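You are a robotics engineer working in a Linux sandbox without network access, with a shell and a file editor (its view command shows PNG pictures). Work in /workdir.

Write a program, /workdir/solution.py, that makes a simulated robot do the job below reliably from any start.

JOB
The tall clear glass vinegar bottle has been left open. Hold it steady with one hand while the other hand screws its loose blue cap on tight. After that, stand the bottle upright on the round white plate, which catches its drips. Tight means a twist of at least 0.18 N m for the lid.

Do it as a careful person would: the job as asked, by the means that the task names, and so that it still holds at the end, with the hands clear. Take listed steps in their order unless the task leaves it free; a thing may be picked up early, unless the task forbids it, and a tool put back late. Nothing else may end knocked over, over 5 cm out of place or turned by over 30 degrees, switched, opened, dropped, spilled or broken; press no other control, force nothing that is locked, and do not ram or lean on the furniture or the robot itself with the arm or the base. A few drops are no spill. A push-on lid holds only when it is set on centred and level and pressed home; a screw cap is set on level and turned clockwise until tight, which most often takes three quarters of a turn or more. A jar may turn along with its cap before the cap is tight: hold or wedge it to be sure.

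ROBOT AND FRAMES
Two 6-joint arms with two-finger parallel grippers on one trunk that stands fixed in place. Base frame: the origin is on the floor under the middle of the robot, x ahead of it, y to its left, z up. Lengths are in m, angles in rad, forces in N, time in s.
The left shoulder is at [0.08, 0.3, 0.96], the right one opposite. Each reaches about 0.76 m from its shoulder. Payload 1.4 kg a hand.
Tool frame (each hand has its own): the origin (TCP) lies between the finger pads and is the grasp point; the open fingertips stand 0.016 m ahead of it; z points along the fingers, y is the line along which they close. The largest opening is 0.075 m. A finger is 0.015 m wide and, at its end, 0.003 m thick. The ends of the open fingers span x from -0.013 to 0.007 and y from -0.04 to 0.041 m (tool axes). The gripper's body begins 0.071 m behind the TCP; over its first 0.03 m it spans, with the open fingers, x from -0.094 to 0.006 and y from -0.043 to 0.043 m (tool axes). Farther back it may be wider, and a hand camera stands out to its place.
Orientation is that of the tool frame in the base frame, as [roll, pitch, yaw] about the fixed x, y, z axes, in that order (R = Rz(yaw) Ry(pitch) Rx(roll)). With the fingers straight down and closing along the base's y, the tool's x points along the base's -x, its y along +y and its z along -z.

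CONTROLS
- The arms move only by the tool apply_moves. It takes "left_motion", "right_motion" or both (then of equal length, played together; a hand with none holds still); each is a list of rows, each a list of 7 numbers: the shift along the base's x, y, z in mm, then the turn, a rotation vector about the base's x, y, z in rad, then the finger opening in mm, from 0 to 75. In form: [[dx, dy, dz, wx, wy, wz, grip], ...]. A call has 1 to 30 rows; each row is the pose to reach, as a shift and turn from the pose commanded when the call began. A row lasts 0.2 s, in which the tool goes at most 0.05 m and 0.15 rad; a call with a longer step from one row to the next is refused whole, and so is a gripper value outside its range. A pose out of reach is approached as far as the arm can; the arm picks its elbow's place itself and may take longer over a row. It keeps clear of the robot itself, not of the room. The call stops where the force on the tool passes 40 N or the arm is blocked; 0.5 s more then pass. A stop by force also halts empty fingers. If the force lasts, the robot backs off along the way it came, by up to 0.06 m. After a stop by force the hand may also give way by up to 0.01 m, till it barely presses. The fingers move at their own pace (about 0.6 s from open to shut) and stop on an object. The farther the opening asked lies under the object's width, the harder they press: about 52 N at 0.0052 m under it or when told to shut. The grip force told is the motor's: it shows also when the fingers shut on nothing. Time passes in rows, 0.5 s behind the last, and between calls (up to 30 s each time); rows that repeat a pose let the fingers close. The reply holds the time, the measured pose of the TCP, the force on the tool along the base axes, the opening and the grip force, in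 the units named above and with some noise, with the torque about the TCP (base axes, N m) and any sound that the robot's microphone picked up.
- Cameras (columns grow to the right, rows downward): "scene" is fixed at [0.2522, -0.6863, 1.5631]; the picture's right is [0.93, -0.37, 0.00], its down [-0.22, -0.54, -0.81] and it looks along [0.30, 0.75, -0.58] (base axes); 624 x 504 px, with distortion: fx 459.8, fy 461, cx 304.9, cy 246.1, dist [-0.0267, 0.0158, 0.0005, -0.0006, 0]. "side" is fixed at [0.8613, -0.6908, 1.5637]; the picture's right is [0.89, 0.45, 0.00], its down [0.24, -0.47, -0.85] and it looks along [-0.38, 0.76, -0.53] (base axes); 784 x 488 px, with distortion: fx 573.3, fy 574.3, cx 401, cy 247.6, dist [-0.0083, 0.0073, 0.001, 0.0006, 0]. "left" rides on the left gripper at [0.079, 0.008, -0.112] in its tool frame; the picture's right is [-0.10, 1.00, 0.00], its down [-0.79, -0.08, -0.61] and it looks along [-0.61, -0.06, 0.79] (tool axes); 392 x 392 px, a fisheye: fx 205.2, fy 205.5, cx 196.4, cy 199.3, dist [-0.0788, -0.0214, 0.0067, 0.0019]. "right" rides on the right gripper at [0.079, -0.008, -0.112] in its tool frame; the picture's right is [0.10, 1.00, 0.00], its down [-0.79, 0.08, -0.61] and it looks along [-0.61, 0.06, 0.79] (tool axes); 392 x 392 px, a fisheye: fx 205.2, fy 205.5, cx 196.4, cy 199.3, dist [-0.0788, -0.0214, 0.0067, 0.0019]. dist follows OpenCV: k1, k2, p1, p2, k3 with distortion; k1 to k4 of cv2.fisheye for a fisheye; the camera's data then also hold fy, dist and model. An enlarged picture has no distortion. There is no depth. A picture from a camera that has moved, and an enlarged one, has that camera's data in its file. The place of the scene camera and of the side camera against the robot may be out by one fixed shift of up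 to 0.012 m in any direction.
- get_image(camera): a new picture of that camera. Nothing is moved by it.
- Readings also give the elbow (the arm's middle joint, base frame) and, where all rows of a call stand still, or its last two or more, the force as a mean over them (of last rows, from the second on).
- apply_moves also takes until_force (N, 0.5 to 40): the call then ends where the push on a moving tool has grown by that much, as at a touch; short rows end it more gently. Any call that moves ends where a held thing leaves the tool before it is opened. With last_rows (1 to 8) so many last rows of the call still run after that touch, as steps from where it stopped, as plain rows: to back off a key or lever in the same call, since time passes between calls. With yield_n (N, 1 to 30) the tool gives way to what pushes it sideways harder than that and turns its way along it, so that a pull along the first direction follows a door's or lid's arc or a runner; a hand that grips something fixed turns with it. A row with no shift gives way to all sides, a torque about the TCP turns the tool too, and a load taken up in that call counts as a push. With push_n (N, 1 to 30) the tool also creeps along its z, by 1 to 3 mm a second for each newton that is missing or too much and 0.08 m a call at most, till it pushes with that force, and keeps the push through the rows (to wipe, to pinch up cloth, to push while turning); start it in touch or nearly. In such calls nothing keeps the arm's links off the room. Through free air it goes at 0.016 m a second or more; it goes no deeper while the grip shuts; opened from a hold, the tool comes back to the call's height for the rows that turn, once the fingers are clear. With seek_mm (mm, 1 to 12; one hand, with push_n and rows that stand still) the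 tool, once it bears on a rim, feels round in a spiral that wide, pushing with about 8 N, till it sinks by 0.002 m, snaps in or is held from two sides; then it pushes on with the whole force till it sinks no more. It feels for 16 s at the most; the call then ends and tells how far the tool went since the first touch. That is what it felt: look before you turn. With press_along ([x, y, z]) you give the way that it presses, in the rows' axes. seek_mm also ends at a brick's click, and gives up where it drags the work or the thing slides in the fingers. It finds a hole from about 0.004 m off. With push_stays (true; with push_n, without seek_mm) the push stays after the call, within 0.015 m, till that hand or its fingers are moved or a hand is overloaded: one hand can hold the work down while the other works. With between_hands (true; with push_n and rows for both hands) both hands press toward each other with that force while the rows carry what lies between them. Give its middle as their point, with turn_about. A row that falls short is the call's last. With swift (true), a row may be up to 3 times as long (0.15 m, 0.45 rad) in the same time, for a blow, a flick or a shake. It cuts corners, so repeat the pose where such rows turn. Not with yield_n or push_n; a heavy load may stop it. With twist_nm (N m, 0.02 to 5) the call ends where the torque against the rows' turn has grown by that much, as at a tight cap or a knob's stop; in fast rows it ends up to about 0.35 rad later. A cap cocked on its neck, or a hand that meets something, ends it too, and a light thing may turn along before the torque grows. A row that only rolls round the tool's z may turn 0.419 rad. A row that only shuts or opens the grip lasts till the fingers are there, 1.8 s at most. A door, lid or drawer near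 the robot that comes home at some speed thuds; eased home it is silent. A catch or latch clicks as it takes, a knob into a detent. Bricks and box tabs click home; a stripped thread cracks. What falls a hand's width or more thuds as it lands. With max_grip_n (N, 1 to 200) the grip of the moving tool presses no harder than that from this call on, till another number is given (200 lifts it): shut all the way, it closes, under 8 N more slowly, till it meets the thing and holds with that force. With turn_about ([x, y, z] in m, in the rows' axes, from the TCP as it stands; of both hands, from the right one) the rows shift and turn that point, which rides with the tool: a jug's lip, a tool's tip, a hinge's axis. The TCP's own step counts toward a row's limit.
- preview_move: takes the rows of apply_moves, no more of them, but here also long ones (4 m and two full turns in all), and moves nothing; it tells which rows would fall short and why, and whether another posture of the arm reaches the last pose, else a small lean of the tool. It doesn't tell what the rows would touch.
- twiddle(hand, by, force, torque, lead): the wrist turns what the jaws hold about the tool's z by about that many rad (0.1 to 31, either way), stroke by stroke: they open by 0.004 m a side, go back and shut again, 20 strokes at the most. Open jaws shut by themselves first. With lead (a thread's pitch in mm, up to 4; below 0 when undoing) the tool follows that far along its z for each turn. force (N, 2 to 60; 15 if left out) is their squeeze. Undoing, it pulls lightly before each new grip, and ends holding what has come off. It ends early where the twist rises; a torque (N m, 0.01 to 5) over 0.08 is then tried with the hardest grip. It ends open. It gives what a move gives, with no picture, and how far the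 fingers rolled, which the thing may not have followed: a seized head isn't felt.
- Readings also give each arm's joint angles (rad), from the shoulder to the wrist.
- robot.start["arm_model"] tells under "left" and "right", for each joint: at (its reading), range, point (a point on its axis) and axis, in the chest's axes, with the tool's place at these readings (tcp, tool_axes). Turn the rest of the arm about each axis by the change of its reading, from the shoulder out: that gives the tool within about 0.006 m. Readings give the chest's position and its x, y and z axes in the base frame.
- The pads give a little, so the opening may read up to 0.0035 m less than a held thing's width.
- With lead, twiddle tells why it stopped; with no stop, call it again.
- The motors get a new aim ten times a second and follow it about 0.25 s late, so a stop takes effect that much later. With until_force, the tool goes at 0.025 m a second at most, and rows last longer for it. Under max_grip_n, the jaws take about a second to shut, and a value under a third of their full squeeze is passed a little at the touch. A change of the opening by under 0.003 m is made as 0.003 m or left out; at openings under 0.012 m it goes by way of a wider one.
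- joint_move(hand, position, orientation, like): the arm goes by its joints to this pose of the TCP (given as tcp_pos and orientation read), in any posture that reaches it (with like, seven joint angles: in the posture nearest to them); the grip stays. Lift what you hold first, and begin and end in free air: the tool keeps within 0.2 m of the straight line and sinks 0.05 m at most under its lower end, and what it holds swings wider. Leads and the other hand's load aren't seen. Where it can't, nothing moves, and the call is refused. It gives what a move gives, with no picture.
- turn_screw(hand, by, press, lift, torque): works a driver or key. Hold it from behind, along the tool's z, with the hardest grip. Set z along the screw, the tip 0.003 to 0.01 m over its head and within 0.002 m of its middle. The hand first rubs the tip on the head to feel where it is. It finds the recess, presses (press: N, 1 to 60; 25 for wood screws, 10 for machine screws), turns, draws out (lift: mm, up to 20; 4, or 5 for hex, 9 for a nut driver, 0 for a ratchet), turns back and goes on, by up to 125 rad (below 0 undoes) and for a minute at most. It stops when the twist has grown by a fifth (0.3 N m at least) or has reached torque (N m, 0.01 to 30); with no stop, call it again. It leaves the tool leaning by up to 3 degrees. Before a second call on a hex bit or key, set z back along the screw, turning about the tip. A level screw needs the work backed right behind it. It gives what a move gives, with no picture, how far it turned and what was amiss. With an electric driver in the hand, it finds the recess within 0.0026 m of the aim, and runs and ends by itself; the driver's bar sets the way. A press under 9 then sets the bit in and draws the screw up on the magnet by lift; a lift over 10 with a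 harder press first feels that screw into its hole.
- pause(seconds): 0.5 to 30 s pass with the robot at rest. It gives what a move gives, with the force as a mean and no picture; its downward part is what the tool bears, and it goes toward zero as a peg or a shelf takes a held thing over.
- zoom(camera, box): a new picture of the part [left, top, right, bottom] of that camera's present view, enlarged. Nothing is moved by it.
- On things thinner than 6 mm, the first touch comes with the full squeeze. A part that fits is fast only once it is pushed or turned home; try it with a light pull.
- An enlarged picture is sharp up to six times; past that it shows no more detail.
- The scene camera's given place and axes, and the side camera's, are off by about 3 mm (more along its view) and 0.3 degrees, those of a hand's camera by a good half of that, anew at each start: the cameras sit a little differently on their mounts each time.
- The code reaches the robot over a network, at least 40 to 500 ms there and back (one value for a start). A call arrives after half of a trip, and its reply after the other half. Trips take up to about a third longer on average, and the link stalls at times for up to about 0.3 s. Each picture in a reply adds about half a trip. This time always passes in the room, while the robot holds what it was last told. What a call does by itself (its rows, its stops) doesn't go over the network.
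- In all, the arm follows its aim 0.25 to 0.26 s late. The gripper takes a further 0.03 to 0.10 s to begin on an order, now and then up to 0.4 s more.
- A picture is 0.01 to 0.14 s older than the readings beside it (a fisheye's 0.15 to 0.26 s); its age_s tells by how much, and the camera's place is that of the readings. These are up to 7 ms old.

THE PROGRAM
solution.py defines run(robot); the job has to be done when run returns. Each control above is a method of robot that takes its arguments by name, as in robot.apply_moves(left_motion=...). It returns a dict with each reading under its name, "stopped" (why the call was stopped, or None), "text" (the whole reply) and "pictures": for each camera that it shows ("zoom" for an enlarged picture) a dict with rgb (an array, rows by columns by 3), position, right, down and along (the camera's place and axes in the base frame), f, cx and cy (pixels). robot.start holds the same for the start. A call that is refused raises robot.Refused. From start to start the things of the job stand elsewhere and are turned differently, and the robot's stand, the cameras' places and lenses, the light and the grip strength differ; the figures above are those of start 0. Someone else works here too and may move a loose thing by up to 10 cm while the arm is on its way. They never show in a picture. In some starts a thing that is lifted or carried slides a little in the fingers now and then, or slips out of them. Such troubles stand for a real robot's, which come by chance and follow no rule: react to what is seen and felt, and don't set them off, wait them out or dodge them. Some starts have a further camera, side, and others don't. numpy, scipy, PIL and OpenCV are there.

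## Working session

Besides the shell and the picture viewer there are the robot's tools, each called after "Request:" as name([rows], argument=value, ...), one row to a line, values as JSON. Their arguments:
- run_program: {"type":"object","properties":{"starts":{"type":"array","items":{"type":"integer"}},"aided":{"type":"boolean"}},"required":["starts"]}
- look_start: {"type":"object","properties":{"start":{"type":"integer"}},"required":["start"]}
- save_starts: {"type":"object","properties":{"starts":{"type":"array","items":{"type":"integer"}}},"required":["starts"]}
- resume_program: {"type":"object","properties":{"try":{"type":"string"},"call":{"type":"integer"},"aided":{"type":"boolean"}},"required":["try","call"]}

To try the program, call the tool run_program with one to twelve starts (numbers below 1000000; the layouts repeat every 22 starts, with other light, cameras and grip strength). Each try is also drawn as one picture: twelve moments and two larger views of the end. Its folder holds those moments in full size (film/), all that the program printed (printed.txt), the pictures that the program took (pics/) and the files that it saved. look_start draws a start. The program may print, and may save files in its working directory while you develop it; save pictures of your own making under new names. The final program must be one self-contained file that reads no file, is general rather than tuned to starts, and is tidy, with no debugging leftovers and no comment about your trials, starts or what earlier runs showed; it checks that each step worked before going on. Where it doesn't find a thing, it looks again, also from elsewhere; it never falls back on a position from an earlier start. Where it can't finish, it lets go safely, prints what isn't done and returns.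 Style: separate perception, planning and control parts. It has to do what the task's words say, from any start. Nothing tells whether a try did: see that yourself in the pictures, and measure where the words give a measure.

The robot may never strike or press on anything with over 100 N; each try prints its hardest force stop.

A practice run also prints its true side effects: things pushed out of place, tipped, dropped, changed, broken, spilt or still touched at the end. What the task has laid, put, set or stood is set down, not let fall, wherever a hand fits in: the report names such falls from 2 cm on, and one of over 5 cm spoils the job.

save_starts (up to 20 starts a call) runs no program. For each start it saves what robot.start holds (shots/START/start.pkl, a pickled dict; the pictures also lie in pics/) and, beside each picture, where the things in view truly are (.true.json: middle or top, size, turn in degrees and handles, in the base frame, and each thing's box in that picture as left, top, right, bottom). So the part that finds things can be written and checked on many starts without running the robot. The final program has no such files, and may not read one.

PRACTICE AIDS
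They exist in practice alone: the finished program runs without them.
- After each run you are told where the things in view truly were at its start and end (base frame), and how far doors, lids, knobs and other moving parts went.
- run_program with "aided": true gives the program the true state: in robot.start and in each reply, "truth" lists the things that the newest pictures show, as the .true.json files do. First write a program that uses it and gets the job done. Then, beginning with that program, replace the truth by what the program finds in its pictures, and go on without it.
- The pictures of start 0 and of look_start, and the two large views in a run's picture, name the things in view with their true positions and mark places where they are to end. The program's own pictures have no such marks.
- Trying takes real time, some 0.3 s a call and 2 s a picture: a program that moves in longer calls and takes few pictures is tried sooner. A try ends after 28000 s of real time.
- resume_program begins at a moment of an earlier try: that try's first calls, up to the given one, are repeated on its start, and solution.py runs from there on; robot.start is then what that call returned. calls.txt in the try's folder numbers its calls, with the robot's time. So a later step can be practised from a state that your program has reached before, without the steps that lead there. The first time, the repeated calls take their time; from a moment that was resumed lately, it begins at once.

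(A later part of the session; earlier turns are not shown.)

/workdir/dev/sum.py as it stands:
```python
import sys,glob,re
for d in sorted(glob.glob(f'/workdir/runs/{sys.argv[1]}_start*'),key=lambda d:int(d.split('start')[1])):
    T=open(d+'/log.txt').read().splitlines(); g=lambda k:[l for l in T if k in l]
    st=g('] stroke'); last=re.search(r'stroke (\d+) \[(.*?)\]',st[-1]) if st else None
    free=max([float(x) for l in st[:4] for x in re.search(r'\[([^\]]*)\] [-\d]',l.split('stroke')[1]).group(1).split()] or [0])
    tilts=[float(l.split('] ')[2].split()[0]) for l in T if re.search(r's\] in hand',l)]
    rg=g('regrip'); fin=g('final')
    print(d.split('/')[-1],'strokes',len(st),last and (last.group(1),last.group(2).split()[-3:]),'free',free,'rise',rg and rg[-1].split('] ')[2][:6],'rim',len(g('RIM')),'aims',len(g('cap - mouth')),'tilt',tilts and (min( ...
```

```bash
cd /workdir; python3 dev/sum.py 028; for s in 77 95; do echo == $s; grep -E "bottle in hand|STOPPED|stayed|let go|clasp|carry|down|final|work spot" runs/028_start$s/log.txt | grep -E "^\[" | cut -c1-170 | head -70; done;  echo == 72; grep -E "in hand|mouth|RIM|SETB|find right" runs/028_start72/log.txt | grep -v bottle\ in | cut -c1-170; grep -E "bottle in hand|STOPPED|stayed|let go|clasp|carry|down|final|work spot|SANK" runs/027_start89/log.txt | cut -c1-170
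```

```text
028_start72 strokes 6 ('34', ['0.32', '0.32', '0.61']) free 0.08 rise 0.0004 rim 0 aims 5 tilt (85.5, 86.8) sank 0 moved 0 setb 1 none 5  bottle [-6.7  1.   0. ]
028_start77 strokes 6 ('31', ['0.36', '0.36', '0.4']) free 0.1 rise 0.0004 rim 1 aims 9 tilt (85.5, 89.6) sank 0 moved 0 setb 4 none 8  bottle [ 1.4 -4.3  0. ]
028_start88 strokes 6 ('39', ['0.38', '0.31', '0.6']) free 0.1 rise 0.0005 rim 0 aims 3 tilt (84.7, 85.3) sank 0 moved 0 setb 0 none 4  bottle [-2.8 -5.4  0. ]
028_start94 strokes 6 ('34', ['0.3', '0.32', '0.45']) free 0.12 rise 0.0004 rim 0 aims 4 tilt (84.6, 85.8) sank 0 moved 0 setb 0 none 3  bottle [-0.4  5.8  0. ]
028_start95 strokes 6 ('34', ['0.32', '0.36', '0.52']) free 0.1 rise 0.0005 rim 1 aims 5 tilt (85.6, 92.3) sank 0 moved 0 setb 1 none 6  bottle [-0.2 -3.1  0. ]
028_start96 strokes 6 ('36', ['0.32', '0.3', '0.58']) free 0.11 rise 0.0002 rim 0 aims 4 tilt (84.5, 84.9) sank 0 moved 0 setb 0 none 2  bottle [-0.9 -1.1  0. ]
== 77
[50 57s] bottle in hand [-2.7 -1.  30.8] [-1.7  1.5] 0.89 foot [ 0.6496 -0.0295  0.9159] true [ 0.655 -0.024  0.91 ] 0
[52 59s] bottle in hand [ 0.6 -0.4 -3.6] [-1.5  1.3] 0.9 foot [ 0.6497 -0.0299  0.9157] true [ 0.655 -0.024  0.91 ] 0
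[54 62s] bottle in hand [ 1.3 -1.3 -3.7] [-1.6  1.5] 0.89 foot [ 0.6491 -0.0302  0.9157] true [ 0.655 -0.024  0.91 ] 0
[54 62s] clasp -50.0 84.0 0.0634 49.9 tilt 83.96440225210775 2.151193882523714 bias [ 0.5 -2.5  0. ]
[54 62s] work spot [ 0.6035 -0.05    0.9157] [ 0.6491 -0.0302  0.9157]
[55 62s] bottle in hand [ 1.3 -1.3 -3.7] [-1.6  1.5] 0.89 foot [ 0.6491 -0.0302  0.9157] true [ 0.655 -0.024  0.91 ] 0
[56 66s] STOPPED stopped in row 7 (left hand): the held thing left the tool; the commanded pose is now the measured one | 0.0436 50.3 0.0558 0.0  position: [0.0, -0.0002,
[57 67s] stayed [-0.4 -0.6  0. ]
[60 74s] let go 0.0435 [-41.  242.7  -0. ]
[77 97s] bottle in hand [-1.7 -1.5 31.5] [-1.6  1.7] 0.9 foot [ 0.6496 -0.0306  0.9163] true [ 0.656 -0.025  0.91 ] 0
[79 100s] bottle in hand [ 2.   0.3 -2.6] [-1.5  1.7] 0.89 foot [ 0.6502 -0.0313  0.9157] true [ 0.656 -0.025  0.91 ] 0
[81 103s] bottle in hand [ 1.6 -1.7 -3.4] [-1.6  1.5] 0.85 foot [ 0.6493 -0.032   0.9162] true [ 0.655 -0.026  0.91 ] 0
[81 103s] clasp -50.0 84.0 0.0635 50.1 tilt 83.93663084732266 2.141398844541868 bias [ 0.2 -2.6  0. ]
[81 103s] work spot [ 0.6032 -0.05    0.9162] [ 0.6493 -0.032   0.9162]
[82 103s] bottle in hand [ 1.6 -1.7 -3.4] [-1.6  1.4] 0.87 foot [ 0.6493 -0.0321  0.9162] true [ 0.655 -0.026  0.91 ] 0
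[83 107s] STOPPED stopped in row 7 (left hand): the held thing left the tool; the commanded pose is now the measured one | 0.0477 50.0 0.0558 0.1  position: [0.0, -0.0002
[84 108s] stayed [0.  0.1 0.3]
[86 111s] let go 0.0477 [-39.6 244.2  -0. ]
[103 135s] bottle in hand [-2.4 -0.1 30. ] [-1.5  1.8] 0.91 foot [ 0.6526 -0.0297  0.9179] true [ 0.658 -0.024  0.91 ] 0
[105 137s] bottle in hand [ 2.4  0.6 -3.2] [-1.4  1.8] 0.89 foot [ 0.6531 -0.0298  0.9173] true [ 0.658 -0.024  0.91 ] 0
[107 140s] bottle in hand [ 2.5 -1.2 -3.5] [-1.8  1.5] 0.87 foot [ 0.652  -0.0309  0.9173] true [ 0.657 -0.025  0.91 ] 0
[107 140s] clasp -50.0 84.0 0.0634 50.0 tilt 83.98976461682226 2.311807972396622 bias [ 1.6 -3.7  0. ]
[107 140s] work spot [ 0.6046 -0.065   0.9173] [ 0.652  -0.0309  0.9173]
[108 140s] bottle in hand [ 2.5 -1.2 -3.5] [-1.8  1.5] 0.87 foot [ 0.652  -0.0309  0.9173] true [ 0.657 -0.025  0.91 ] 0
[109 144s] carry [ 0.1  0.6 -7.7] 4.0 lead [ 1.9 -3.2 53.4] [ 4.1 -1.1 54.1] 9.7
[110 144s] bottle in hand [ 2.6 -0.4 -3.9] [-1.2  1.1] 0.88 foot [ 0.6524 -0.0294  0.9244] true [ 0.657 -0.025  0.914] 1
[111 147s] carry [ 0.9  0.3 -3.4] 4.4 lead [ 0.9 -3.2 54.6] [ 3.2 -1.1 55.3] 10.0
[112 147s] bottle in hand [ 2.4 -1.4 -3.8] [-1.8  1.5] 0.88 foot [ 0.6521 -0.0313  0.929 ] true [ 0.657 -0.026  0.919] 1
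[113 149s] STOPPED stopped in row 8 (left hand): the held thing left the tool; the commanded pose is now the measured one | 0.0263 49.8 0.0558 0.0  position: [0.0, -0.000
[114 150s] stayed [ 0.9  0.9 -0.1]
[116 154s] let go 0.0261 [  0.9 270.4  -0. ]
[134 179s] bottle in hand [-2.4 -1.  29.6] [-1.6  1.8] 0.91 foot [ 0.6257 -0.0529  0.917 ] true [ 0.631 -0.047  0.91 ] 0
[136 181s] bottle in hand [ 1.9  0.7 -3.3] [-1.6  1.9] 0.88 foot [ 0.6261 -0.0531  0.9163] true [ 0.631 -0.047  0.91 ] 0
[138 184s] bottle in hand [ 1.7 -1.6 -3.7] [-1.6  1.6] 0.84 foot [ 0.6254 -0.0536  0.9166] true [ 0.631 -0.048  0.91 ] 0
[138 184s] clasp -50.0 84.0 0.0634 50.1 tilt 83.95936259426264 2.229643229629673 bias [ 0.3 -3.   0. ]
[246 346s] bottle in hand [ 1.5 -1.3 -3.5] [-1.4  1.8] 0.86 foot [ 0.626  -0.0536  0.9161] true [ 0.631 -0.047  0.91 ] 0
[247 351s] carry [ 1.4 -2.2 -0.1] 4.6 lead [-0.5 -1.1 53.9] [ 1.8  1.  55.4] 10.3
[248 351s] bottle in hand [ 2.1 -1.3 -3.7] [-2.1  1.6] 0.9 foot [ 0.6273 -0.0555  0.9504] true [ 0.632 -0.05   0.941] 0
[249 353s] STOPPED stopped in row 5 (left hand): the held thing left the tool; the commanded pose is now the measured one | 0.0309 50.3 0.0563 0.0  position: [0.0, -0.000
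[250 354s] stayed [-0.2 -0.2 -0.3]
[252 358s] let go 0.0308 [-12.4 238.3  -0. ]
[271 383s] bottle in hand [-0.   0.4 30.4] [-1.5  1.8] 0.91 foot [ 0.6264 -0.0554  0.9166] true [ 0.632 -0.05   0.91 ] 0
[273 386s] bottle in hand [ 0.5  0.8 -3.1] [-1.4  1.7] 0.9 foot [ 0.6262 -0.0566  0.9163] true [ 0.632 -0.05   0.91 ] 0
[275 389s] bottle in hand [ 0.6 -1.3 -3.2] [-1.3  1.4] 0.86 foot [ 0.6256 -0.0574  0.9165] true [ 0.632 -0.051  0.91 ] 0
[275 389s] clasp -50.0 84.0 0.0635 50.2 tilt 83.65869329367418 1.9529093944200042 bias [-0.7 -3.7  0. ]
[279 389s] bottle in hand [ 0.6 -1.3 -3.2] [-1.3  1.4] 0.86 foot [ 0.6256 -0.0574  0.9165] true [ 0.632 -0.051  0.91 ] 0
[280 394s] carry [ 2.5 -0.9  0.2] 4.6 lead [-1.  -2.5 54.3] [ 1.9  0.  56.2] 10.2
[281 394s] bottle in hand [ 0.9 -1.5 -3.2] [-2.2  1.5] 0.88 foot [ 0.6279 -0.0584  0.9508] true [ 0.634 -0.052  0.941] 1
[282 400s] carry [3.2 2.  2.6] 4.6 lead [ 1.8 -0.5 35.3] [ 5.   2.3 36.8] 9.5
[283 400s] bottle in hand [ 4.5 -1.6 -2.7] [-2.9  1.7] 0.89 foot [0.614 0.212 0.95 ] true [0.619 0.216 0.944] 2
[288 406s] bottle in hand [ 4.6 -1.6 -3. ] [-1.2  1.3] 0.88 foot [0.6153 0.2123 0.9201] true [0.62  0.216 0.916] 1
[288 406s] down [ 1.3  0.4 -2.4]
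[290 409s] bottle in hand [ 4.2 -2.6 -2.5] [-1.7  0.8] 0.88 foot [0.6146 0.211  0.9202] true [0.619 0.215 0.916] 0
[294 415s] final bottle [ 1.4 -4.3  0. ]
== 95
[51 62s] bottle in hand [-2.5  0.1 31.5] [-0.9  1.2] 0.91 foot [ 0.6273 -0.0742  0.9173] true [ 0.635 -0.072  0.91 ] 0
[53 65s] bottle in hand [ 1.7 -0.  -3.1] [-0.9  1.4] 0.92 foot [ 0.6278 -0.0741  0.9167] true [ 0.635 -0.072  0.91 ] 0
[55 68s] bottle in hand [ 2.3  2.  -3.6] [-0.7  1.5] 0.91 foot [ 0.6288 -0.0734  0.9166] true [ 0.636 -0.071  0.91 ] 0
[55 68s] clasp -50.0 84.0 0.0654 50.7 tilt 83.92306659915373 1.575761240366461 bias [2.7 0.4 0. ]
[149 221s] bottle in hand [ 2.4  1.9 -3.8] [-0.7  1.2] 0.89 foot [ 0.6295 -0.0746  0.9159] true [ 0.637 -0.072  0.91 ] 0
[150 226s] STOPPED stopped in row 8 (left hand): the held thing left the tool; the commanded pose is now the measured one | 0.0296 50.3 0.0557 0.0  position: [0.0, -0.000
[151 228s] stayed [ 0.3  0.2 -0.2]
[153 231s] let go 0.0294 [ 44.6 306.3  -0. ]
[171 258s] bottle in hand [-2.8 -1.1 31.6] [-1.   1.3] 0.9 foot [ 0.6263 -0.0706  0.9172] true [ 0.633 -0.07   0.91 ] 0
[173 261s] bottle in hand [ 1.9 -0.2 -4. ] [-0.8  1.3] 0.92 foot [ 0.6266 -0.0704  0.9167] true [ 0.633 -0.07   0.91 ] 0
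[175 264s] bottle in hand [ 2.1  2.1 -4.1] [-0.5  1.5] 0.93 foot [ 0.6281 -0.0697  0.9168] true [ 0.634 -0.069  0.91 ] 0
[175 264s] clasp -50.0 84.0 0.0654 50.7 tilt 84.00368574829143 1.4931017712783046 bias [3.4 2.  0. ]
[178 264s] bottle in hand [ 2.1  2.2 -4. ] [-0.5  1.5] 0.95 foot [ 0.6282 -0.0698  0.9168] true [ 0.634 -0.069  0.91 ] 0
[179 269s] carry [  0.5   0.7 -11.4] 4.0 lead [ 0.5 -3.7 58. ] [ 2.1 -1.2 59. ] 8.5
[180 269s] bottle in hand [ 2.5  1.8 -4.1] [0.3 1.3] 0.92 foot [ 0.6283 -0.0692  0.9395] true [ 0.634 -0.069  0.929] 2
[181 272s] carry [ 1.7 -0.1 -3. ] 4.6 lead [-1.2 -3.2 57.7] [ 0.4 -0.7 58.7] 8.5
[182 272s] bottle in hand [ 1.8  1.6 -3.8] [-0.8  1.7] 0.92 foot [ 0.63   -0.0703  0.949 ] true [ 0.636 -0.07   0.939] 0
[183 279s] carry [0.3 0.4 5.9] 4.8 lead [ 2.1  0.4 32.4] [ 3.1  2.7 33.4] 6.0
[184 279s] bottle in hand [ 3.   2.  -5.2] [-2.3  1.3] 0.92 foot [0.6753 0.231  0.9561] true [0.68  0.229 0.95 ] 2
[189 286s] bottle in hand [ 2.8  2.4 -5.3] [-0.4  1. ] 0.93 foot [0.6766 0.2322 0.9199] true [0.681 0.229 0.916] 1
[189 286s] down [ 1.3  1.2 -2.9]
[191 289s] bottle in hand [ 5.4 -0.8 -4.5] [-1.2 -0.3] 0.96 foot [0.675  0.2298 0.9188] true [0.679 0.227 0.916] 0
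[195 296s] final bottle [-0.2 -3.1  0. ]
== 72
[30 15s] find right cap [ 0.6966 -0.1789  0.9224] lean [-1.8 -1.5] q 1.00 off [ 3.6 -5.7 11.8] err [ 6.6  1.1 12.4]
[33 19s] find right cap [ 0.6889 -0.1739  0.9131] lean [-1.2 -1.1] q 0.97 off [-3.6  0.3  2.3] err [-1.1  6.1  3.1]
[36 21s] find right cap [ 0.6891 -0.1746  0.9115] lean [ 0.  -0.2] q 0.82 off [-0.7  0.1  0.3] err [-0.9  5.4  1.5]
[47 37s] find right cap [ 0.6226 -0.2789  0.9118] lean [-1.4 -0.7] q 0.93 off [-3.7  1.1  0.5] err [-0.4  2.1  1.8]
[86 79s] find right cap [ 0.6236 -0.2778  0.9126] lean [1.1 0. ] q 0.79 off [-1.1  2.1  1.1] err [0.6 3.2 2.6]
[91 87s] in hand [11.4  1.3 -6. ] 86.0 [0.7 0.5] 0.84 0.0295
[95 93s] in hand [10.5  0.7 -6.3] 86.6 [2.  2.2] 0.92 0.0295
[95 93s]   cap - mouth [ -8.2 -23.5   8.4] true [ 7. 17. 22.] 1 0
[99 96s] in hand [11.7  0.8 -4.8] 86.8 [1.2 1.1] 0.39 0.0295
[99 96s] SETBACK rry_on
    mouth = self.centre_cap(mouth, allowance)
    mouth = self.aim_cap(0.006)
[107 112s] find right cap [ 0.6229 -0.2787  0.8998] lean [0.  0.2] q 1.00 off [ -4.3  -7.1 -11.8] err [ -4.1  -2.7 -10.2]
[113 116s] find right cap [ 0.6246 -0.2744  0.9063] lean [-0.4  0.2] q 0.93 off [-2.1 -1.6 -5.1] err [-2.4  1.6 -3.7]
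[117 118s] find right cap [ 0.6265 -0.2736  0.9088] lean [2.1 0.3] q 0.71 off [-0.1  0.1 -2.3] err [-0.5  2.4 -1.2]
[123 128s] in hand [10.2  1.6 -4.6] 85.5 [0.3 0.4] 0.87 0.0297
[127 134s] in hand [ 7.7  1.3 -5.1] 86.8 [1.1 2.1] 0.89 0.0297
[127 134s]   cap - mouth [ 9.1 14.2 16.3] true [ 9. 15. 25.] 1 0
[130 137s] in hand [10.8  1.2 -4.2] 86.2 [-0.5  0.1] 0.92 0.0297
[130 137s]   cap - mouth [ 2.7  0.8 14.3] true [ 3.  1. 15.] 2 0
[133 139s] in hand [10.7  1.  -4.1] 85.6 [-0.5 -0.4] 0.85 0.0297
[133 139s]   cap - mouth [-0.1  0.4  3.8] true [0. 0. 4.] 1 0
[136 142s] in hand [10.5  1.  -4.4] 86.4 [-0.2  0.7] 0.79 0.0297
[136 142s]   cap - mouth [ -0.1  -0.  -11.6] true [  0.   0. -11.] 0 0
[54 46s] bottle in hand [-3.5 -2.7 32. ] [-0.  -0.4] 0.91 foot [ 0.6691 -0.0485  0.9149] true [ 0.685 -0.051  0.91 ] 0
[56 47s] bottle in hand [ 2.1 -1.1 -3.7] [-0.  -0.4] 0.87 foot [ 0.668  -0.0491  0.9139] true [ 0.685 -0.051  0.91 ] 0
[58 50s] bottle in hand [ 1.4 -3.5 -4.2] [ 0.3 -0.8] 0.88 foot [ 0.6668 -0.0505  0.9151] true [ 0.684 -0.052  0.91 ] 0
[58 50s] clasp -42.0 84.0 0.0651 58.2 tilt 83.8312694995016 -0.7566971904474542 bias [-25.    9.2   0. ]
[58 50s] work spot [ 0.614  -0.08    0.9151] [ 0.6668 -0.0505  0.9151]
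[59 50s] bottle in hand [ 1.4 -3.6 -4.2] [ 0.3 -0.9] 0.86 foot [ 0.6669 -0.0505  0.9152] true [ 0.684 -0.052  0.91 ] 0
[60 53s] carry [ 0.3  0.8 -0.6] 4.0 lead [-2.  -2.5 49.8] [ -4.  -10.8  81.4] 14.7
[61 53s] bottle in hand [ 1.5 -3.6 -4.3] [ 0.5 -1.1] 0.85 foot [ 0.6671 -0.0496  0.9293] true [ 0.683 -0.052  0.92 ] 1
[62 56s] STOPPED stopped in row 10 (left hand): the arm was blocked; the commanded pose is now the measured one | 0.0651 57.4 0.0564 0.0 tion: [0.0, -0.0, 0.9601] / chest
[63 57s] stayed [ 0.2  0.2 -0.3] clock: 56.6
[65 58s] bottle in hand [ 0.4 -4.1 -3.4] [ 1.7 -1.7] 0.85 foot [ 0.6155 -0.0799  0.9172] true [ 0.632 -0.081  0.909] 2
[65 58s] SANK [  1.5   0.1 -12.9]
[68 60s] bottle in hand [ 1.5 -3.4 -4.3] [-0.1 -0.7] 0.85 foot [ 0.6155 -0.0802  0.9155] true [ 0.632 -0.083  0.91 ] 0
[68 60s] down [-0.  -0.3  0.4]
[70 62s] bottle in hand [ 1.2 -4.  -4.2] [-0.1 -0.6] 0.86 foot [ 0.6154 -0.0803  0.9153] true [ 0.632 -0.083  0.91 ] 0
[73 65s] bottle in hand [-6.2 -0.6 -4.5] [-0.3 -0.4] 0.88 foot [ 0.6151 -0.081   0.9172] true [ 0.632 -0.083  0.91 ] 0
[75 67s] bottle in hand [-5.7 -3.6 -4.5] [-0.7 -0.5] 0.87 foot [ 0.6133 -0.0824  0.9168] true [ 0.631 -0.084  0.91 ] 0
[75 67s] clasp -50 84 0.0651 57.6 tilt 83.64370533245422 0.09265528750924545 bias [-25.    9.2   0. ]
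[191 207s] bottle in hand [-6.1 -3.4 -4.5] [-0.2 -0.3] 0.87 foot [ 0.6125 -0.0795  0.9155] true [ 0.63 -0.08  0.91] 0
[192 211s] STOPPED stopped in row 11 (left hand): the arm was blocked; the commanded pose is now the measured one | 0.0651 57.6 0.0564 0.1 tion: [0.0, -0.0, 0.9601] / che
[193 212s] stayed [-0.2 -0.1 -1.2] clock: 212.1
[195 214s] bottle in hand [-8.6 -4.  -1.8] [ 4.4 -3.1] 0.78 foot [ 0.6104 -0.0798  0.919 ] true [ 0.625 -0.079  0.908] 5
[195 214s] SANK [ -2.1  -0.4 -30.7]
[196 220s] carry [-1.2  0.1  0.4] 4.0 lead [ 1.   0.9 35.2] [ 0.4 -5.5 61.5] 14.1
[197 220s] bottle in hand [-5.3 -3.  -6.1] [-0.2 -0.7] 0.88 foot [0.6745 0.176  0.9473] true [0.692 0.169 0.942] 1
[202 224s] bottle in hand [-5.8 -3.2 -5.2] [-0.8 -0. ] 0.88 foot [0.675  0.1766 0.9183] true [0.692 0.169 0.916] 1
[202 224s] down [ 0.5  0.6 -2.9]
[204 226s] bottle in hand [-5.6 -2.6 -1.1] [ 0.  -0.9] 0.88 foot [0.6779 0.1737 0.9187] true [0.693 0.168 0.916] 1
[208 232s] final bottle [ 3.4 -2.2  0. ]
```

```bash
cd /workdir; sed -n '/^\[91 /,/^\[99 /p' runs/028_start72/log.txt | cut -c1-200;  sed -n '/^\[123 /,/^\[130 /p' runs/028_start72/log.txt | cut -c1-200; python3 dev/show.py 500 3 028_start72:93f,95f,99f,125f,127f,130f && echo ok
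```

```text
[91 87s] in hand [11.4  1.3 -6. ] 86.0 [0.7 0.5] 0.84 0.0295
[93 90s] ring 0.88
[93 90s]    learn misfit [17.9 11.9  4.7] [-1.  -1.1] offsets [-0.1  0.3  0.1  1.3 -0.2 -1.4] foot [ 0.6396 -0.0604  0.9122]
[95 93s] ring 0.41
[95 93s]    learn misfit [ 4.5 24.  14. ] [-1.3 -1.8] offsets [-0.   1.1  0.2  1.8 -0.5 -1.5] foot [ 0.6464 -0.0361  0.9121]
[95 93s] in hand [10.5  0.7 -6.3] 86.6 [2.  2.2] 0.92 0.0295
[95 93s]   cap - mouth [ -8.2 -23.5   8.4] true [ 7. 17. 22.] 1 0
[98 96s] ring 0.16
[99 96s] ring 0.81
[123 128s] in hand [10.2  1.6 -4.6] 85.5 [0.3 0.4] 0.87 0.0297
[125 131s] ring 0.9
[125 131s]    learn misfit [16.9 13.   3.4] [-0.8 -0.7] offsets [-0.1  0.3 -0.1  1.8 -0.1 -1.9] foot [ 0.6387 -0.0606  0.9118]
[127 134s] ring 0.88
[127 134s]    learn misfit [-11.5 -14.1   8.1] [-0.7 -0.6] offsets [-0.   0.9  0.   1.8 -0.3 -1.9] foot [ 0.6292 -0.0743  0.9117]
[127 134s] in hand [ 7.7  1.3 -5.1] 86.8 [1.1 2.1] 0.89 0.0297
[127 134s]   cap - mouth [ 9.1 14.2 16.3] true [ 9. 15. 25.] 1 0
[130 137s] ring 0.88
ok
```

View /workdir/dev/m.png

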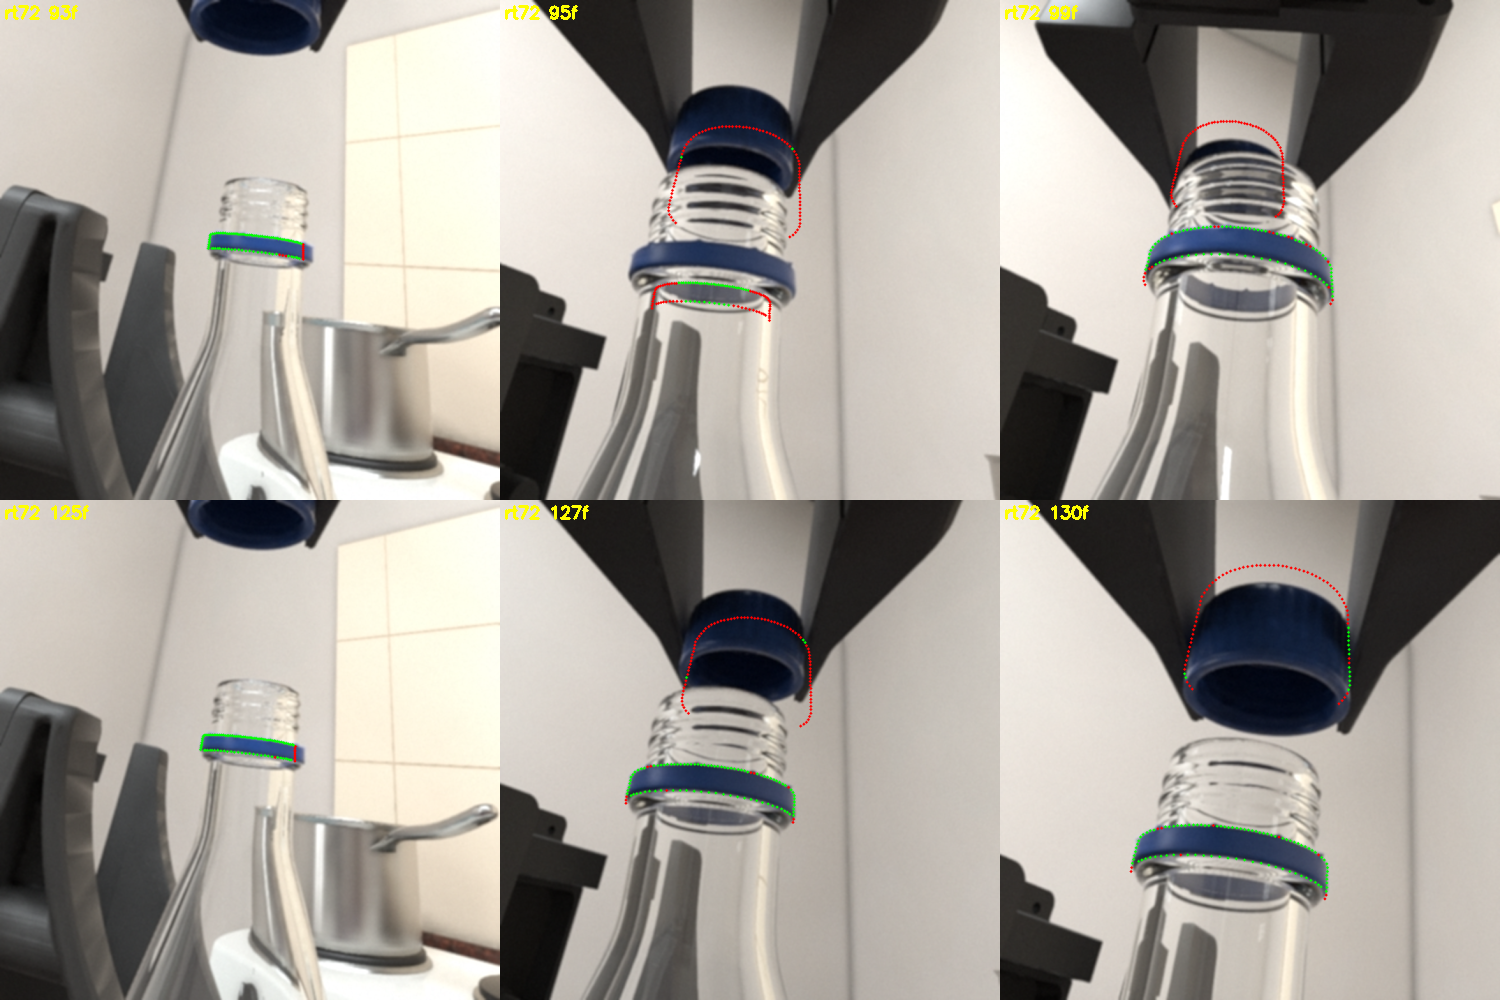

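```bash
cd /workdir; for k in "ring" "capped neck"; do echo $k; cat runs/02[3-8]*/log.txt | grep -E "s\] $k [0-9]" | awk '{print int($NF*20)/20}' | sort -n | uniq -c | tr '\n' ';'; echo; done; echo held; for d in runs/02[3-8]*; do [ $d = runs/027_start88 ] || grep -E "s\] in hand" $d/log.txt; done | awk '{print int($(NF-1)*20)/20}' | sort -n | uniq -c | tr '\n' ';'; echo; echo label;  cat runs/02[3678]*/log.txt | grep -E "s\] bottle in hand" | sed 's/ foot.*//' | awk '{print int($NF*20)/20}' | sort -n | uniq -c | tr '\n' ';'; echo; for d in runs/02[3-8]*; do echo -n "$d "; grep -m1 "cap - mouth" $d/log.txt | cut -c1-100; done
```

```text
ring
      4 0;      1 0.05;      1 0.1;      3 0.15;      1 0.35;      1 0.4;      1 0.45;      2 0.55;      7 0.6;     15 0.65;     15 0.7;     28 0.75;     41 0.8;     44 0.85;     19 0.9;     33 0.95;      5 1;
capped neck
      1 0;      1 0.5;      5 0.75;     24 0.8;    114 0.85;     35 0.9;
held
      1 0.35;      1 0.4;      1 0.45;      2 0.5;      2 0.55;      3 0.6;      6 0.65;     18 0.7;     36 0.75;     40 0.8;     46 0.85;     12 0.9;      2 0.95;
label
      5 0.6;     17 0.65;     13 0.7;     22 0.75;     12 0.8;    152 0.85;    102 0.9;     29 0.95;     38 1;
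runs/023_start80 [71 70s]   cap - mouth [ 3.   1.  15.7] true [ 4.  2. 16.] 1 0
runs/023_start81 [90 104s]   cap - mouth [ 4.1  3.2 11.2] true [ 4.  3. 11.] 1 0
runs/023_start82 [86 91s]   cap - mouth [27.8  2.8 -1.2] true [28.  3. -3.] 5 0
runs/023_start83 [83 95s]   cap - mouth [ 0.   1.8 15.2] true [ 1.  2. 15.] 0 0
runs/023_start84 [83 113s]   cap - mouth [ 3.6  0.8 16.2] true [ 4.  2. 16.] 0 0
runs/023_start85 [102 103s]   cap - mouth [10.   4.3 18.6] true [10.  4. 19.] 1 0
runs/023_start86 [68 79s]   cap - mouth [-0.9  3.2 13.3] true [ 0.  4. 14.] 1 0
runs/023_start87 [71 74s]   cap - mouth [32.   9.2 -5.6] true [ 31.   3. -13.] 10 0
runs/023_start88 [67 92s]   cap - mouth [12.   4.5 15.8] true [13.  5. 16.] 0 0
runs/023_start89 [88 88s]   cap - mouth [-4.3  0.5 17.1] true [-5.  0. 20.] 1 1
runs/023_start90 [68 65s]   cap - mouth [ 0.9  2.9 11.1] true [ 1.  3. 11.] 1 0
runs/023_start91 [66 81s]   cap - mouth [-0.3  2.5 11.6] true [-1.  3. 11.] 1 0
runs/024_start88 runs/025_start72 [96 91s]   cap - mouth [ 9.8 11.5 18.7] true [ 9. 12. 23.] 1 0
runs/025_start77 [85 105s]   cap - mouth [-0.5  0.3 23. ] true [ 0.  1. 22.] 6 0
runs/025_start87 [92 96s]   cap - mouth [-1.3  2.8 22.9] true [ 15. -13.  27.] 2 11
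runs/025_start88 [70 92s]   cap - mouth [ 1.6  3.9 25.7] true [ 2.  5. 26.] 0 0
runs/026_start92 [68 82s]   cap - mouth [ 5.5  6.1 22.4] true [ 6.  7. 23.] 1 0
runs/026_start93 [82 96s]   cap - mouth [ 7.6 13.  24.5] true [ 9. 14. 25.] 1 0
runs/027_start77 [118 160s]   cap - mouth [-1.7 -5.  23. ] true [-2. -4. 23.] 3 0
runs/027_start88 runs/027_start89 [90 86s]   cap - mouth [-2.4  0.2  3.4] true [-1.  2.  1.] 4 0
runs/028_start72 [95 93s]   cap - mouth [ -8.2 -23.5   8.4] true [ 7. 17. 22.] 1 0
runs/028_start77 [156 210s]   cap - mouth [-3.3 -0.1 25. ] true [-2.  3. 25.] 4 0
runs/028_start88 [70 93s]   cap - mouth [ 0.7  2.  25.9] true [ 2.  3. 26.] 1 0
runs/028_start94 [91 107s]   cap - mouth [ 1.2  3.7 25.9] true [ 2.  5. 27.] 0 0
runs/028_start95 [67 89s]   cap - mouth [ 1.   1.7 24.2] true [ 2.  4. 23.] 6 0
runs/028_start96 [85 129s]   cap - mouth [ 0.6  1.9 26.5] true [ 1.  2. 27.] 0 0grep: runs/024_start88/log.txt: No such file or directory
grep: runs/024_start88/log.txt: No such file or directory
```

```bash
cd /workdir; for d in runs/02[35678]*; do echo "$d"; grep -A1 -E "s\] ring" $d/log.txt | grep -v "^--" | head -6 | cut -c1-140 | grep -v "in hand"; done 2>/dev/null | cut -c1-150 | awk '/^runs/{printf "\n%s ", $1} /ring/{printf "| %s q%s ", $1, $NF} /misfit/{sub(/.*misfit /,""); sub(/\].*/,"]"); printf "%s ", $0}'
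```

```text
runs/023_start80 | [69 q0.99 [8.9 6.8 4.3] | [71 q0.89 [-1.5 -2.1 -0.8] | [73 q0.68 [-0.8 -0.7  1. ] 
runs/023_start81 | [88 q0.99 [ 4.5  0.1 -0.1] | [90 q0.82 [ 0.1 -1.6  1.8] | [93 q0.69 [-0.6 -0.3  0.6] 
runs/023_start82 | [83 q0.92 [30.9  3.5  6.7] | [85 q0.09 | [86 q0.89 [-22.5  -3.8  -0.4] | [89 q0.73 
runs/023_start83 | [81 q0.99 [ 2.  -2.9  4.7] | [83 q0.89 [-1.2 -1.6  0. ] | [86 q0.77 [-0.8 -0.3  0.8] 
runs/023_start84 | [81 q0.98 [1.1 0.9 3.1] | [83 q0.78 [-2.6 -2.3  0.8] | [86 q0.8 [-0.8 -0.4  0.5] 
runs/023_start85 | [100 q0.92 [13.7 -4.4  2. ] | [102 q0.87 [-10.1  -5.9  -1.8] | [105 q0.81 [-2.4  0.4  0.1] 
runs/023_start86 | [66 q0.91 [ 3.7 -4.2  0.7] | [68 q0.85 [ 0.6 -3.4  0.9] | [71 q0.78 [-0.4 -0.5  0.6] 
runs/023_start87 | [68 q0.98 [34.9  0.5  2.7] | [70 q0.19 | [71 q0.74 [-31.4 -11.5  -3. ] | [74 q0.12 
runs/023_start88 | [65 q0.91 [19.1  1.4  3.4] | [67 q0.89 [-12.4  -4.7  -0.1] | [70 q0.87 [-2.2 -0.1  0.3] 
runs/023_start89 | [86 q1.0 [ 3.6 -1.6  4.4] | [88 q0.82 [ 2.6 -2.7  0.5] | [91 q0.87 [-0.4 -0.3 -2.4] 
runs/023_start90 | [66 q1.0 [ 7.   0.2 -1.4] | [68 q0.86 [-0.7 -5.8  1. ] | [71 q0.78 [-0.4 -0.8  0.3] 
runs/023_start91 | [64 q0.99 [ 3.4 -2.4 -0.5] | [66 q0.85 [-0.4 -1.9  2.5] | [68 q0.72 [-0.  -0.7  1. ] 
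runs/025_start72 | [94 q0.89 [15.   8.3  4.8] | [96 q0.87 [-11.1 -12.8   4. ] | [99 q0.85 [-0.9 -0.1 -2.7] 
runs/025_start77 | [83 q0.99 [2.2 6.1 4. ] | [85 q0.93 [-0.3 -2.2  2. ] | [88 q0.8 [-0.9 -1.   0.7] 
runs/025_start87 | [90 q0.93 [-26.7  30.9   0.5] | [92 q0.91 [-0.8 -1.6  1.7] | [95 q0.87 [-2.8 -1.1  1.3] 
runs/025_start88 | [68 q0.99 [6.2 1.  2.1] | [70 q0.9 [-0.9 -3.3  0.8] | [73 q0.86 [-0.6 -0.5 -0.6] 
runs/026_start92 | [66 q0.97 [ 7.1 -0.2  1.3] | [68 q0.89 [-0.5 -4.9 -1.2] | [71 q0.8 [-0.7 -1.9 -0.9] 
runs/026_start93 | [80 q0.93 [12.7  7.6  1.4] | [82 q0.87 [ -5.2 -13.5  -2.1] | [85 q0.78 [-0.9 -0.3  0.6] 
runs/027_start77 | [108 q0.99 [3.1 7.6 2.2] | [110 q0.93 [-0.1 -1.9  2.2] | [116 q0.99 [ 4.2  7.  -0.5] 
runs/027_start88 | [66 q0.91 [13.7  7.2  2.9] | [68 q0.79 [ -7.3 -10.9   0.6] | [85 q0.92 [ 8.6 -2.2 -0. ] 
runs/027_start89 | [87 q1.0 [4.9 0.1 2.5] | [89 q0.0 | [90 q0.95 [ 1.9 -3.3 30.8] | [93 q0.0 
runs/028_start72 | [93 q0.88 [17.9 11.9  4.7] | [95 q0.41 [ 4.5 24.  14. ] | [98 q0.16 | [99 q0.81 
runs/028_start77 | [154 q0.99 [4.3 6.4 4. ] | [156 q0.95 [ 0.1 -0.7  2.6] | [159 q0.85 [-0.8 -2.4  0.8] 
runs/028_start88 | [68 q0.93 [ 5.1 -0.1  1.2] | [70 q0.95 [-0.3 -3.1  1. ] | [73 q0.87 [-0.3 -1.6 -0.5] 
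runs/028_start94 | [89 q0.99 [ 0.6 -9.3  1.4] | [91 q0.97 [-1.6 -3.1  0.9] | [93 q0.83 [-0.8 -1.9  0.1] 
runs/028_start95 | [65 q0.95 [ 2.3 -3.2  2.5] | [67 q0.87 [-2.2 -3.3  1.4] | [70 q0.78 [-0.9 -1.1  1.8] 
runs/028_start96 | [83 q0.99 [ 0.4 -7.4  1.2] | [85 q0.92 [ 0.7 -3.4 -0.6] | [88 q0.7 [-0.3 -1.4  0. ] 
```

```bash
cd /workdir; sed -n '/^\[85 /,/^\[125 /p' runs/027_start89/log.txt | cut -c1-170; awk '$1>=84 && $1<=100' runs/027_start89/moves.txt | cut -c1-220; python3 dev/show.py 400 4 028_start72:93 023_start82:83 023_start87:68 027_start88:66 027_start89:87f,89f,90f,93f && echo ok
```

```text
[85 80s] in hand [12.6  1.8 -7.9] 83.3 [-1.8 -0.7] 0.74 0.0297
[87 83s] ring 1.0
[87 83s]    learn misfit [4.9 0.1 2.5] [-2.  -2.2] offsets [-0.7  1.2 -0.   1.6 -0.3 -1.7] foot [ 0.6266 -0.086   0.914 ]
[89 86s] ring 0.0
[90 86s] ring 0.95
[90 86s]    learn misfit [ 1.9 -3.3 30.8] [-4.9 -0.1] offsets [-0.4  3.   0.3  2.6 -1.8 -0.6] foot [ 0.6333 -0.0866  0.9152]
[90 86s] in hand [ 10.6   1.5 -10.1] 85.1 [3.4 1.6] 0.88 0.0297
[90 86s]   cap - mouth [-2.4  0.2  3.4] true [-1.  2.  1.] 4 0
[93 89s] ring 0.0
[94 89s] ring 1.0
[94 89s]    learn misfit [ -2.2  -0.3 -26.4] [ 3.  -1.6] offsets [-0.4  2.  -0.2  2.4 -1.6 -0.7] foot [ 0.63   -0.0872  0.9157]
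[94 89s] in hand [13.2  1.2 -9.2] 84.1 [-2.1 -0.5] 0.94 0.0297
[94 89s]   cap - mouth [-2.2 -0.2 40.7] true [-5.  1. 40.] 4 0
[97 92s] ring 0.49
[97 92s]    learn misfit [0.4 6.6 9.4] [0.7 1.7] offsets [-0.5  2.2  0.1  2.1 -1.4 -0.5] foot [ 0.6306 -0.086   0.9158]
[97 92s] in hand [12.7  1.  -9.1] 83.3 [ 1.1 -0.8] 0.78 0.0297
[97 92s]   cap - mouth [ -1.6  -5.5 -17.3] true [0. 1. 5.] 1 0
[100 96s] ring 0.0
[101 96s] ring 0.92
[101 96s]    learn misfit [ -0.7   0.7 -15.9] [ 1.6 -1.3] offsets [-0.6  1.6 -0.1  1.6 -1.3 -0.6] foot [ 0.6298 -0.086   0.9155]
[101 96s] in hand [13.2  1.  -9.3] 83.4 [-0.4 -0.9] 0.94 0.0297
[101 96s]   cap - mouth [ 0.3  3.4 23.2] true [-1.  5. 23.] 1 0
[104 98s] ring 0.81
[104 98s]    learn misfit [-1.4 -3.1 -9.7] [ 0.7 -1. ] offsets [-0.5  1.4 -0.4  1.3 -1.4 -0.6] foot [ 0.6297 -0.0864  0.9155]
[104 98s] in hand [12.8  1.1 -8.9] 83.3 [-1.2 -1. ] 0.8 0.0297
[104 98s]   cap - mouth [-0.7  4.  14.3] true [-1.  5. 14.] 1 0
[107 101s] ring 0.83
[107 101s]    learn misfit [-1.  -2.9 -4.2] [-0.1 -0.7] offsets [-0.4  1.4 -0.5  1.3 -1.5 -0.6] foot [ 0.6294 -0.0866  0.9155]
[107 101s] in hand [13.1  1.4 -8.9] 83.3 [ 0.3 -0.7] 0.76 0.0297
[107 101s]   cap - mouth [ 1.5  0.  -0. ] true [ 1.  0. -0.] 1 0
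[110 103s] ring 0.85
[110 103s]    learn misfit [-0.7 -2.  -3.3] [-0.3 -0.9] offsets [-0.4  1.3 -0.6  1.3 -1.6 -0.6] foot [ 0.6293 -0.0868  0.9154]
[110 103s] in hand [12.8  1.  -9.1] 83.4 [ 0.3 -0.9] 0.74 0.0297
[110 103s]   cap - mouth [ 1.  -0.7  2.7] true [1. 0. 2.] 1 0
[113 106s] ring 0.82
[113 106s]    learn misfit [-1.3 -0.7 -2.9] [-0.3 -0.7] offsets [-0.4  1.3 -0.7  1.3 -1.8 -0.6] foot [ 0.6292 -0.0869  0.9155]
[113 106s] in hand [12.8  0.9 -9.4] 83.9 [-1.4 -0.6] 0.77 0.0297
[113 106s]   cap - mouth [ 0.9 -0.1  0.3] true [ 1.  0. -0.] 1 0
[113 106s] RIM
[116 108s] ring 0.86
[116 108s]    learn misfit [-1.6  0.5 -1.2] [-0.2 -0.7] offsets [-0.4  1.3 -0.8  1.3 -1.9 -0.6] foot [ 0.6292 -0.0869  0.9153]
[116 108s] in hand [12.2  1.  -9.3] 84.0 [ 0.5 -0. ] 0.77 0.0297
[116 108s]   cap - mouth [-0.1 -0.8  4.4] true [ 0. -1.  4.] 2 0
[119 111s] ring 0.85
[119 111s]    learn misfit [-0.8  0.8 -0.2] [-0.6 -0.7] offsets [-0.4  1.3 -0.8  1.3 -2.  -0.6] foot [ 0.6292 -0.0869  0.9153]
[119 111s] in hand [12.9  1.  -9.2] 84.0 [ 1.1 -0. ] 0.73 0.0297
[119 111s]   cap - mouth [-0.3 -0.7 -0. ] true [ 0.  0. -1.] 2 0
[122 114s] ring 0.68
[122 114s]    learn misfit [-1.7  0.2 -1.3] [-0.3 -1.3] offsets [-0.4  1.3 -0.8  1.3 -2.1 -0.6] foot [ 0.629  -0.0869  0.9153]
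[122 114s] in hand [12.6  1.  -9. ] 83.0 [-0.8 -0.5] 0.72 0.0297
[122 114s]   cap - mouth [  0.    0.4 -11.2] true [  1.   0. -12.] 0 0
[128 121s] stroke 48 [0.   0.08 0.13 0.08 0.12 0.09 0.09] 0.14 -0.04 0.0297
[131 125s] capped neck 0.87
[131 125s]    learn misfit [-0.3 -2.2  1.3] [-0.  -0.7] offsets [-0.3  1.3 -0.9  1.5 -2.1 -0.7] foot [ 0.6287 -0.0871  0.9153]
[131 125s] regrip [-0.   0.8  1. ] 0.002675797768846947 [ 0.  -0.7] -77.0
[132 128s] pinch 0.03 33.3
[138 135s] stroke 48 [0.   0.06 0.13 0.15 0.05 0.08 0.08] 0.1 -0.05 0.03
[141 140s] capped neck 0.92
[141 140s]    learn misfit [-0.4 -1.5  0.3] [-0.4 -0.6] offsets [-0.3  1.3 -0.9  1.6 -2.1 -0.8] foot [ 0.6286 -0.0871  0.9153]
[141 140s] regrip [-0.1  1.1  0.8] 0.002053542727080376 [-0.4 -0.6] -126.0
[142 143s] pinch 0.03 32.6
[148 150s] stroke 48 [0.   0.06 0.1  0.1  0.08 0.06 0.05] 0.16 0.06 0.0303
[151 154s] capped neck 0.87
[151 154s]    learn misfit [-0.1 -0.7 -0.2] [-0.4 -0.2] offsets [-0.3  1.3 -0.9  1.7 -2.1 -0.8] foot [ 0.6285 -0.0872  0.9153]
[151 154s] regrip [-0.2  0.4  0.3] 0.0016861558041908842 [-0.4 -0.2] -174.0
[152 157s] pinch 0.0303 33.4
[158 164s] stroke 48 [0.   0.1  0.11 0.14 0.08 0.08 0.07] 0.09 -0.05 0.0303
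[161 169s] capped neck 0.83
[161 169s]    learn misfit [-0.1 -0.2 -0.5] [ 0.1 -1.4] offsets [-0.3  1.3 -0.9  1.7 -2.1 -0.8] foot [ 0.6285 -0.0872  0.9152]
[161 169s] regrip [ 0.4  0.6 -0.1] 0.0010961286470339599 [ 0.1 -1.4] 139.0
[162 172s] pinch 0.0303 32.5
[169 179s] stroke 48 [0.   0.05 0.08 0.18 0.08 0.1  0.08 0.04] 0.12 0.04 0.0303
[172 184s] capped neck 0.87
[172 184s]    learn misfit [ 0.2  0.6 -1.2] [-0.2 -0.4] offsets [-0.3  1.3 -0.9  1.7 -2.1 -0.8] foot [ 0.6286 -0.0872  0.9152]
[172 184s] regrip [ 0.2 -1.   0.9] 0.0006770335244875043 [-0.2 -0.4] 90.0
[173 187s] pinch 0.0303 34.0
[181 195s] stroke 34 [0.   0.12 0.24 0.28 0.3  0.35 0.35 0.32 0.55] 0.6 -0.5 0.0303
[184 199s] capped neck 0.84
[184 199s]    learn misfit [-0.3  0.7 -1.7] [0.3 0.4] offsets [-0.3  1.3 -1.   1.6 -2.1 -0.8] foot [ 0.6286 -0.0872  0.9152]
[184 199s] regrip [ 0.4 -0.8  1.5] 0.0006007697529912723 [0.2 0.4] 60.0
[188 207s] find scene cap NONE
[189 207s] find side cap NONE
[189 207s] aligned [-25.    9.2   0. ] False
[190 207s] find scene plate [0.7094 0.1723 0.8983] lean [ 0.4 -0.1] q 0.45 off [  8.5  10.3 -13. ] err [ 20.4   5.3 -11.7]
[190 207s] plate [0.6779 0.1717 0.9151] [ -65.5 -251.2   -0.1]
[191 207s] bottle in hand [-6.1 -3.4 -4.5] [-0.2 -0.3] 0.87 foot [ 0.6125 -0.0795  0.9155] true [ 0.63 -0.08  0.91] 0
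[192 211s] STOPPED stopped in row 11 (left hand): the arm was blocked; the commanded pose is now the measured one | 0.0651 57.6 0.0564 0.1 tion: [0.0, -0.0, 0.9601] / che
[193 212s] stayed [-0.2 -0.1 -1.2] clock: 212.1
left_tcp_pos: [0.6125, -0.0865, 1.0553]
left_orientation: [2.927, 1.457, 2.012]
left_ft_force: [-2.4, 2.3, -1.1]
left_moment: [-0.09, -0.17, -0.01]
left_gripper_width: 0.0651
left_gripper_force: 57.3
left_joint angles: [0.52, 0.744, 0.0, 1.178, -0.232, 1.18, -0.07]
left_elbow: [0.2319, 
[195 214s] bottle in hand [-8.6 -4.  -1.8] [ 4.4 -3.1] 0.78 foot [ 0.6104 -0.0798  0.919 ] true [ 0.625 -0.079  0.908] 5
[195 214s] SANK [ -2.1  -0.4 -30.7]
[196 220s] carry [-1.2  0.1  0.4] 4.0 lead [ 1.   0.9 35.2] [ 0.4 -5.5 61.5] 14.1
[197 220s] bottle in hand [-5.3 -3.  -6.1] [-0.2 -0.7] 0.88 foot [0.6745 0.176  0.9473] true [0.692 0.169 0.942] 1
[198 220s] find scene cap [0.7023 0.1652 1.1617] lean [-0.3  0.3] q 0.69 off [ 2.8 -1.6 -0.5] err [10.3 -5.8  0.7]
[198 220s] aligned [-27.5  11.3   0. ] True
[199 220s] find scene plate [0.7014 0.1626 0.9106] lean [-0.3  0.2] q 0.88 off [-1.5  0.1 -0.8] err [12.4 -4.4  0.6]
[199 220s] plate [0.6735 0.1733 0.9151] [ 1.   2.7 32.1]
[202 224s] bottle in hand [-5.8 -3.2 -5.2] [-0.8 -0. ] 0.88 foot [0.675  0.1766 0.9183] true [0.692 0.169 0.916] 1
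[202 224s] down [ 0.5  0.6 -2.9]
[204 226s] bottle in hand [-5.6 -2.6 -1.1] [ 0.  -0.9] 0.88 foot [0.6779 0.1737 0.9187] true [0.693 0.168 0.916] 1
[207 232s] find scene plate [0.7014 0.1627 0.9104] lean [-0.3  0.2] q 0.91 off [ 0.4  0.7 -0.9] err [12.4 -4.3  0.4]
[208 232s] find scene bottle [0.706  0.1622 0.9146] lean [0.1 0.7] q 0.82 off [ 5.   0.2 -2.8] err [12.  -4.8 -1.4]
[208 232s] final bottle [ 3.4 -2.2  0. ]
84 80.4 right 7 [-2.962 -0.1   96.843  0.    -0.01  -0.     0.   ] -> [0.6218, -0.2678, 1.0332] [0.033, 0.326, 0.0, 1.991, -0.702, 1.496, 0.021] [0.5, -0.5, -3.1] 0.0297 17.1
86 83.2 right 11 [-46.106 158.469 156.136  -0.033   0.022   0.615   0.   ] -> [0.5753, -0.1114, 1.2017] [0.206, 0.218, 0.0, 1.426, -0.009, 1.065, -0.03] [0.9, -0.4, 1.4] 0.0297 17.5
88 85.5 right 7 [49.473 36.031 -2.461 -0.034  0.003  0.411  0.   ] -> [0.6226, -0.0728, 1.2075] [0.164, 0.784, 0.0, 0.504, 0.414, 0.609, -0.143] [-12.0, -2.9, -7.5] 0.0297 17.5
91 87.2 right 3 [-3.769 -1.371 13.454  0.011 -0.077  0.021  0.   ] -> [0.6283, -0.073, 1.1939] [0.157, 0.775, 0.0, 0.59, 0.325, 0.583, -0.145] [12.1, 3.0, 5.4] 0.0297 17.2
92 88.6 right 4 [-3.961  0.517 12.634  0.005 -0.03   0.     0.   ] -> [0.6206, -0.0732, 1.2157] [0.159, 0.733, 0.0, 0.606, 0.298, 0.585, -0.145] [-2.2, 0.8, -3.0] 0.0297 17.4
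95 91.0 right 8 [  4.066   0.256 -35.155  -0.006   0.048  -0.005   0.   ] -> [0.6258, -0.0734, 1.1782] [0.157, 0.7, 0.0, 0.792, 0.192, 0.583, -0.145] [7.6, 1.1, 2.5] 0.0297 16.9
96 92.2 right 3 [-1.084  1.18  -0.92   0.     0.011 -0.002  0.   ] -> [0.6239, -0.0716, 1.1779] [0.161, 0.695, 0.0, 0.799, 0.197, 0.585, -0.145] [-1.3, -0.2, -0.9] 0.0297 17.2
98 94.3 right 7 [ 4.991  8.067 13.162 -0.    -0.002 -0.002  0.   ] -> [0.6242, -0.0664, 1.2041] [0.171, 0.763, 0.0, 0.583, 0.323, 0.599, -0.143] [-7.8, -1.1, -3.5] 0.0297 16.9
99 95.5 right 3 [-3.537 -0.618  3.276  0.    -0.    -0.001  0.   ] -> [0.6249, -0.0662, 1.1982] [0.171, 0.766, 0.0, 0.592, 0.328, 0.599, -0.143] [6.2, 1.1, 2.9] 0.0297 17.2
ok
```

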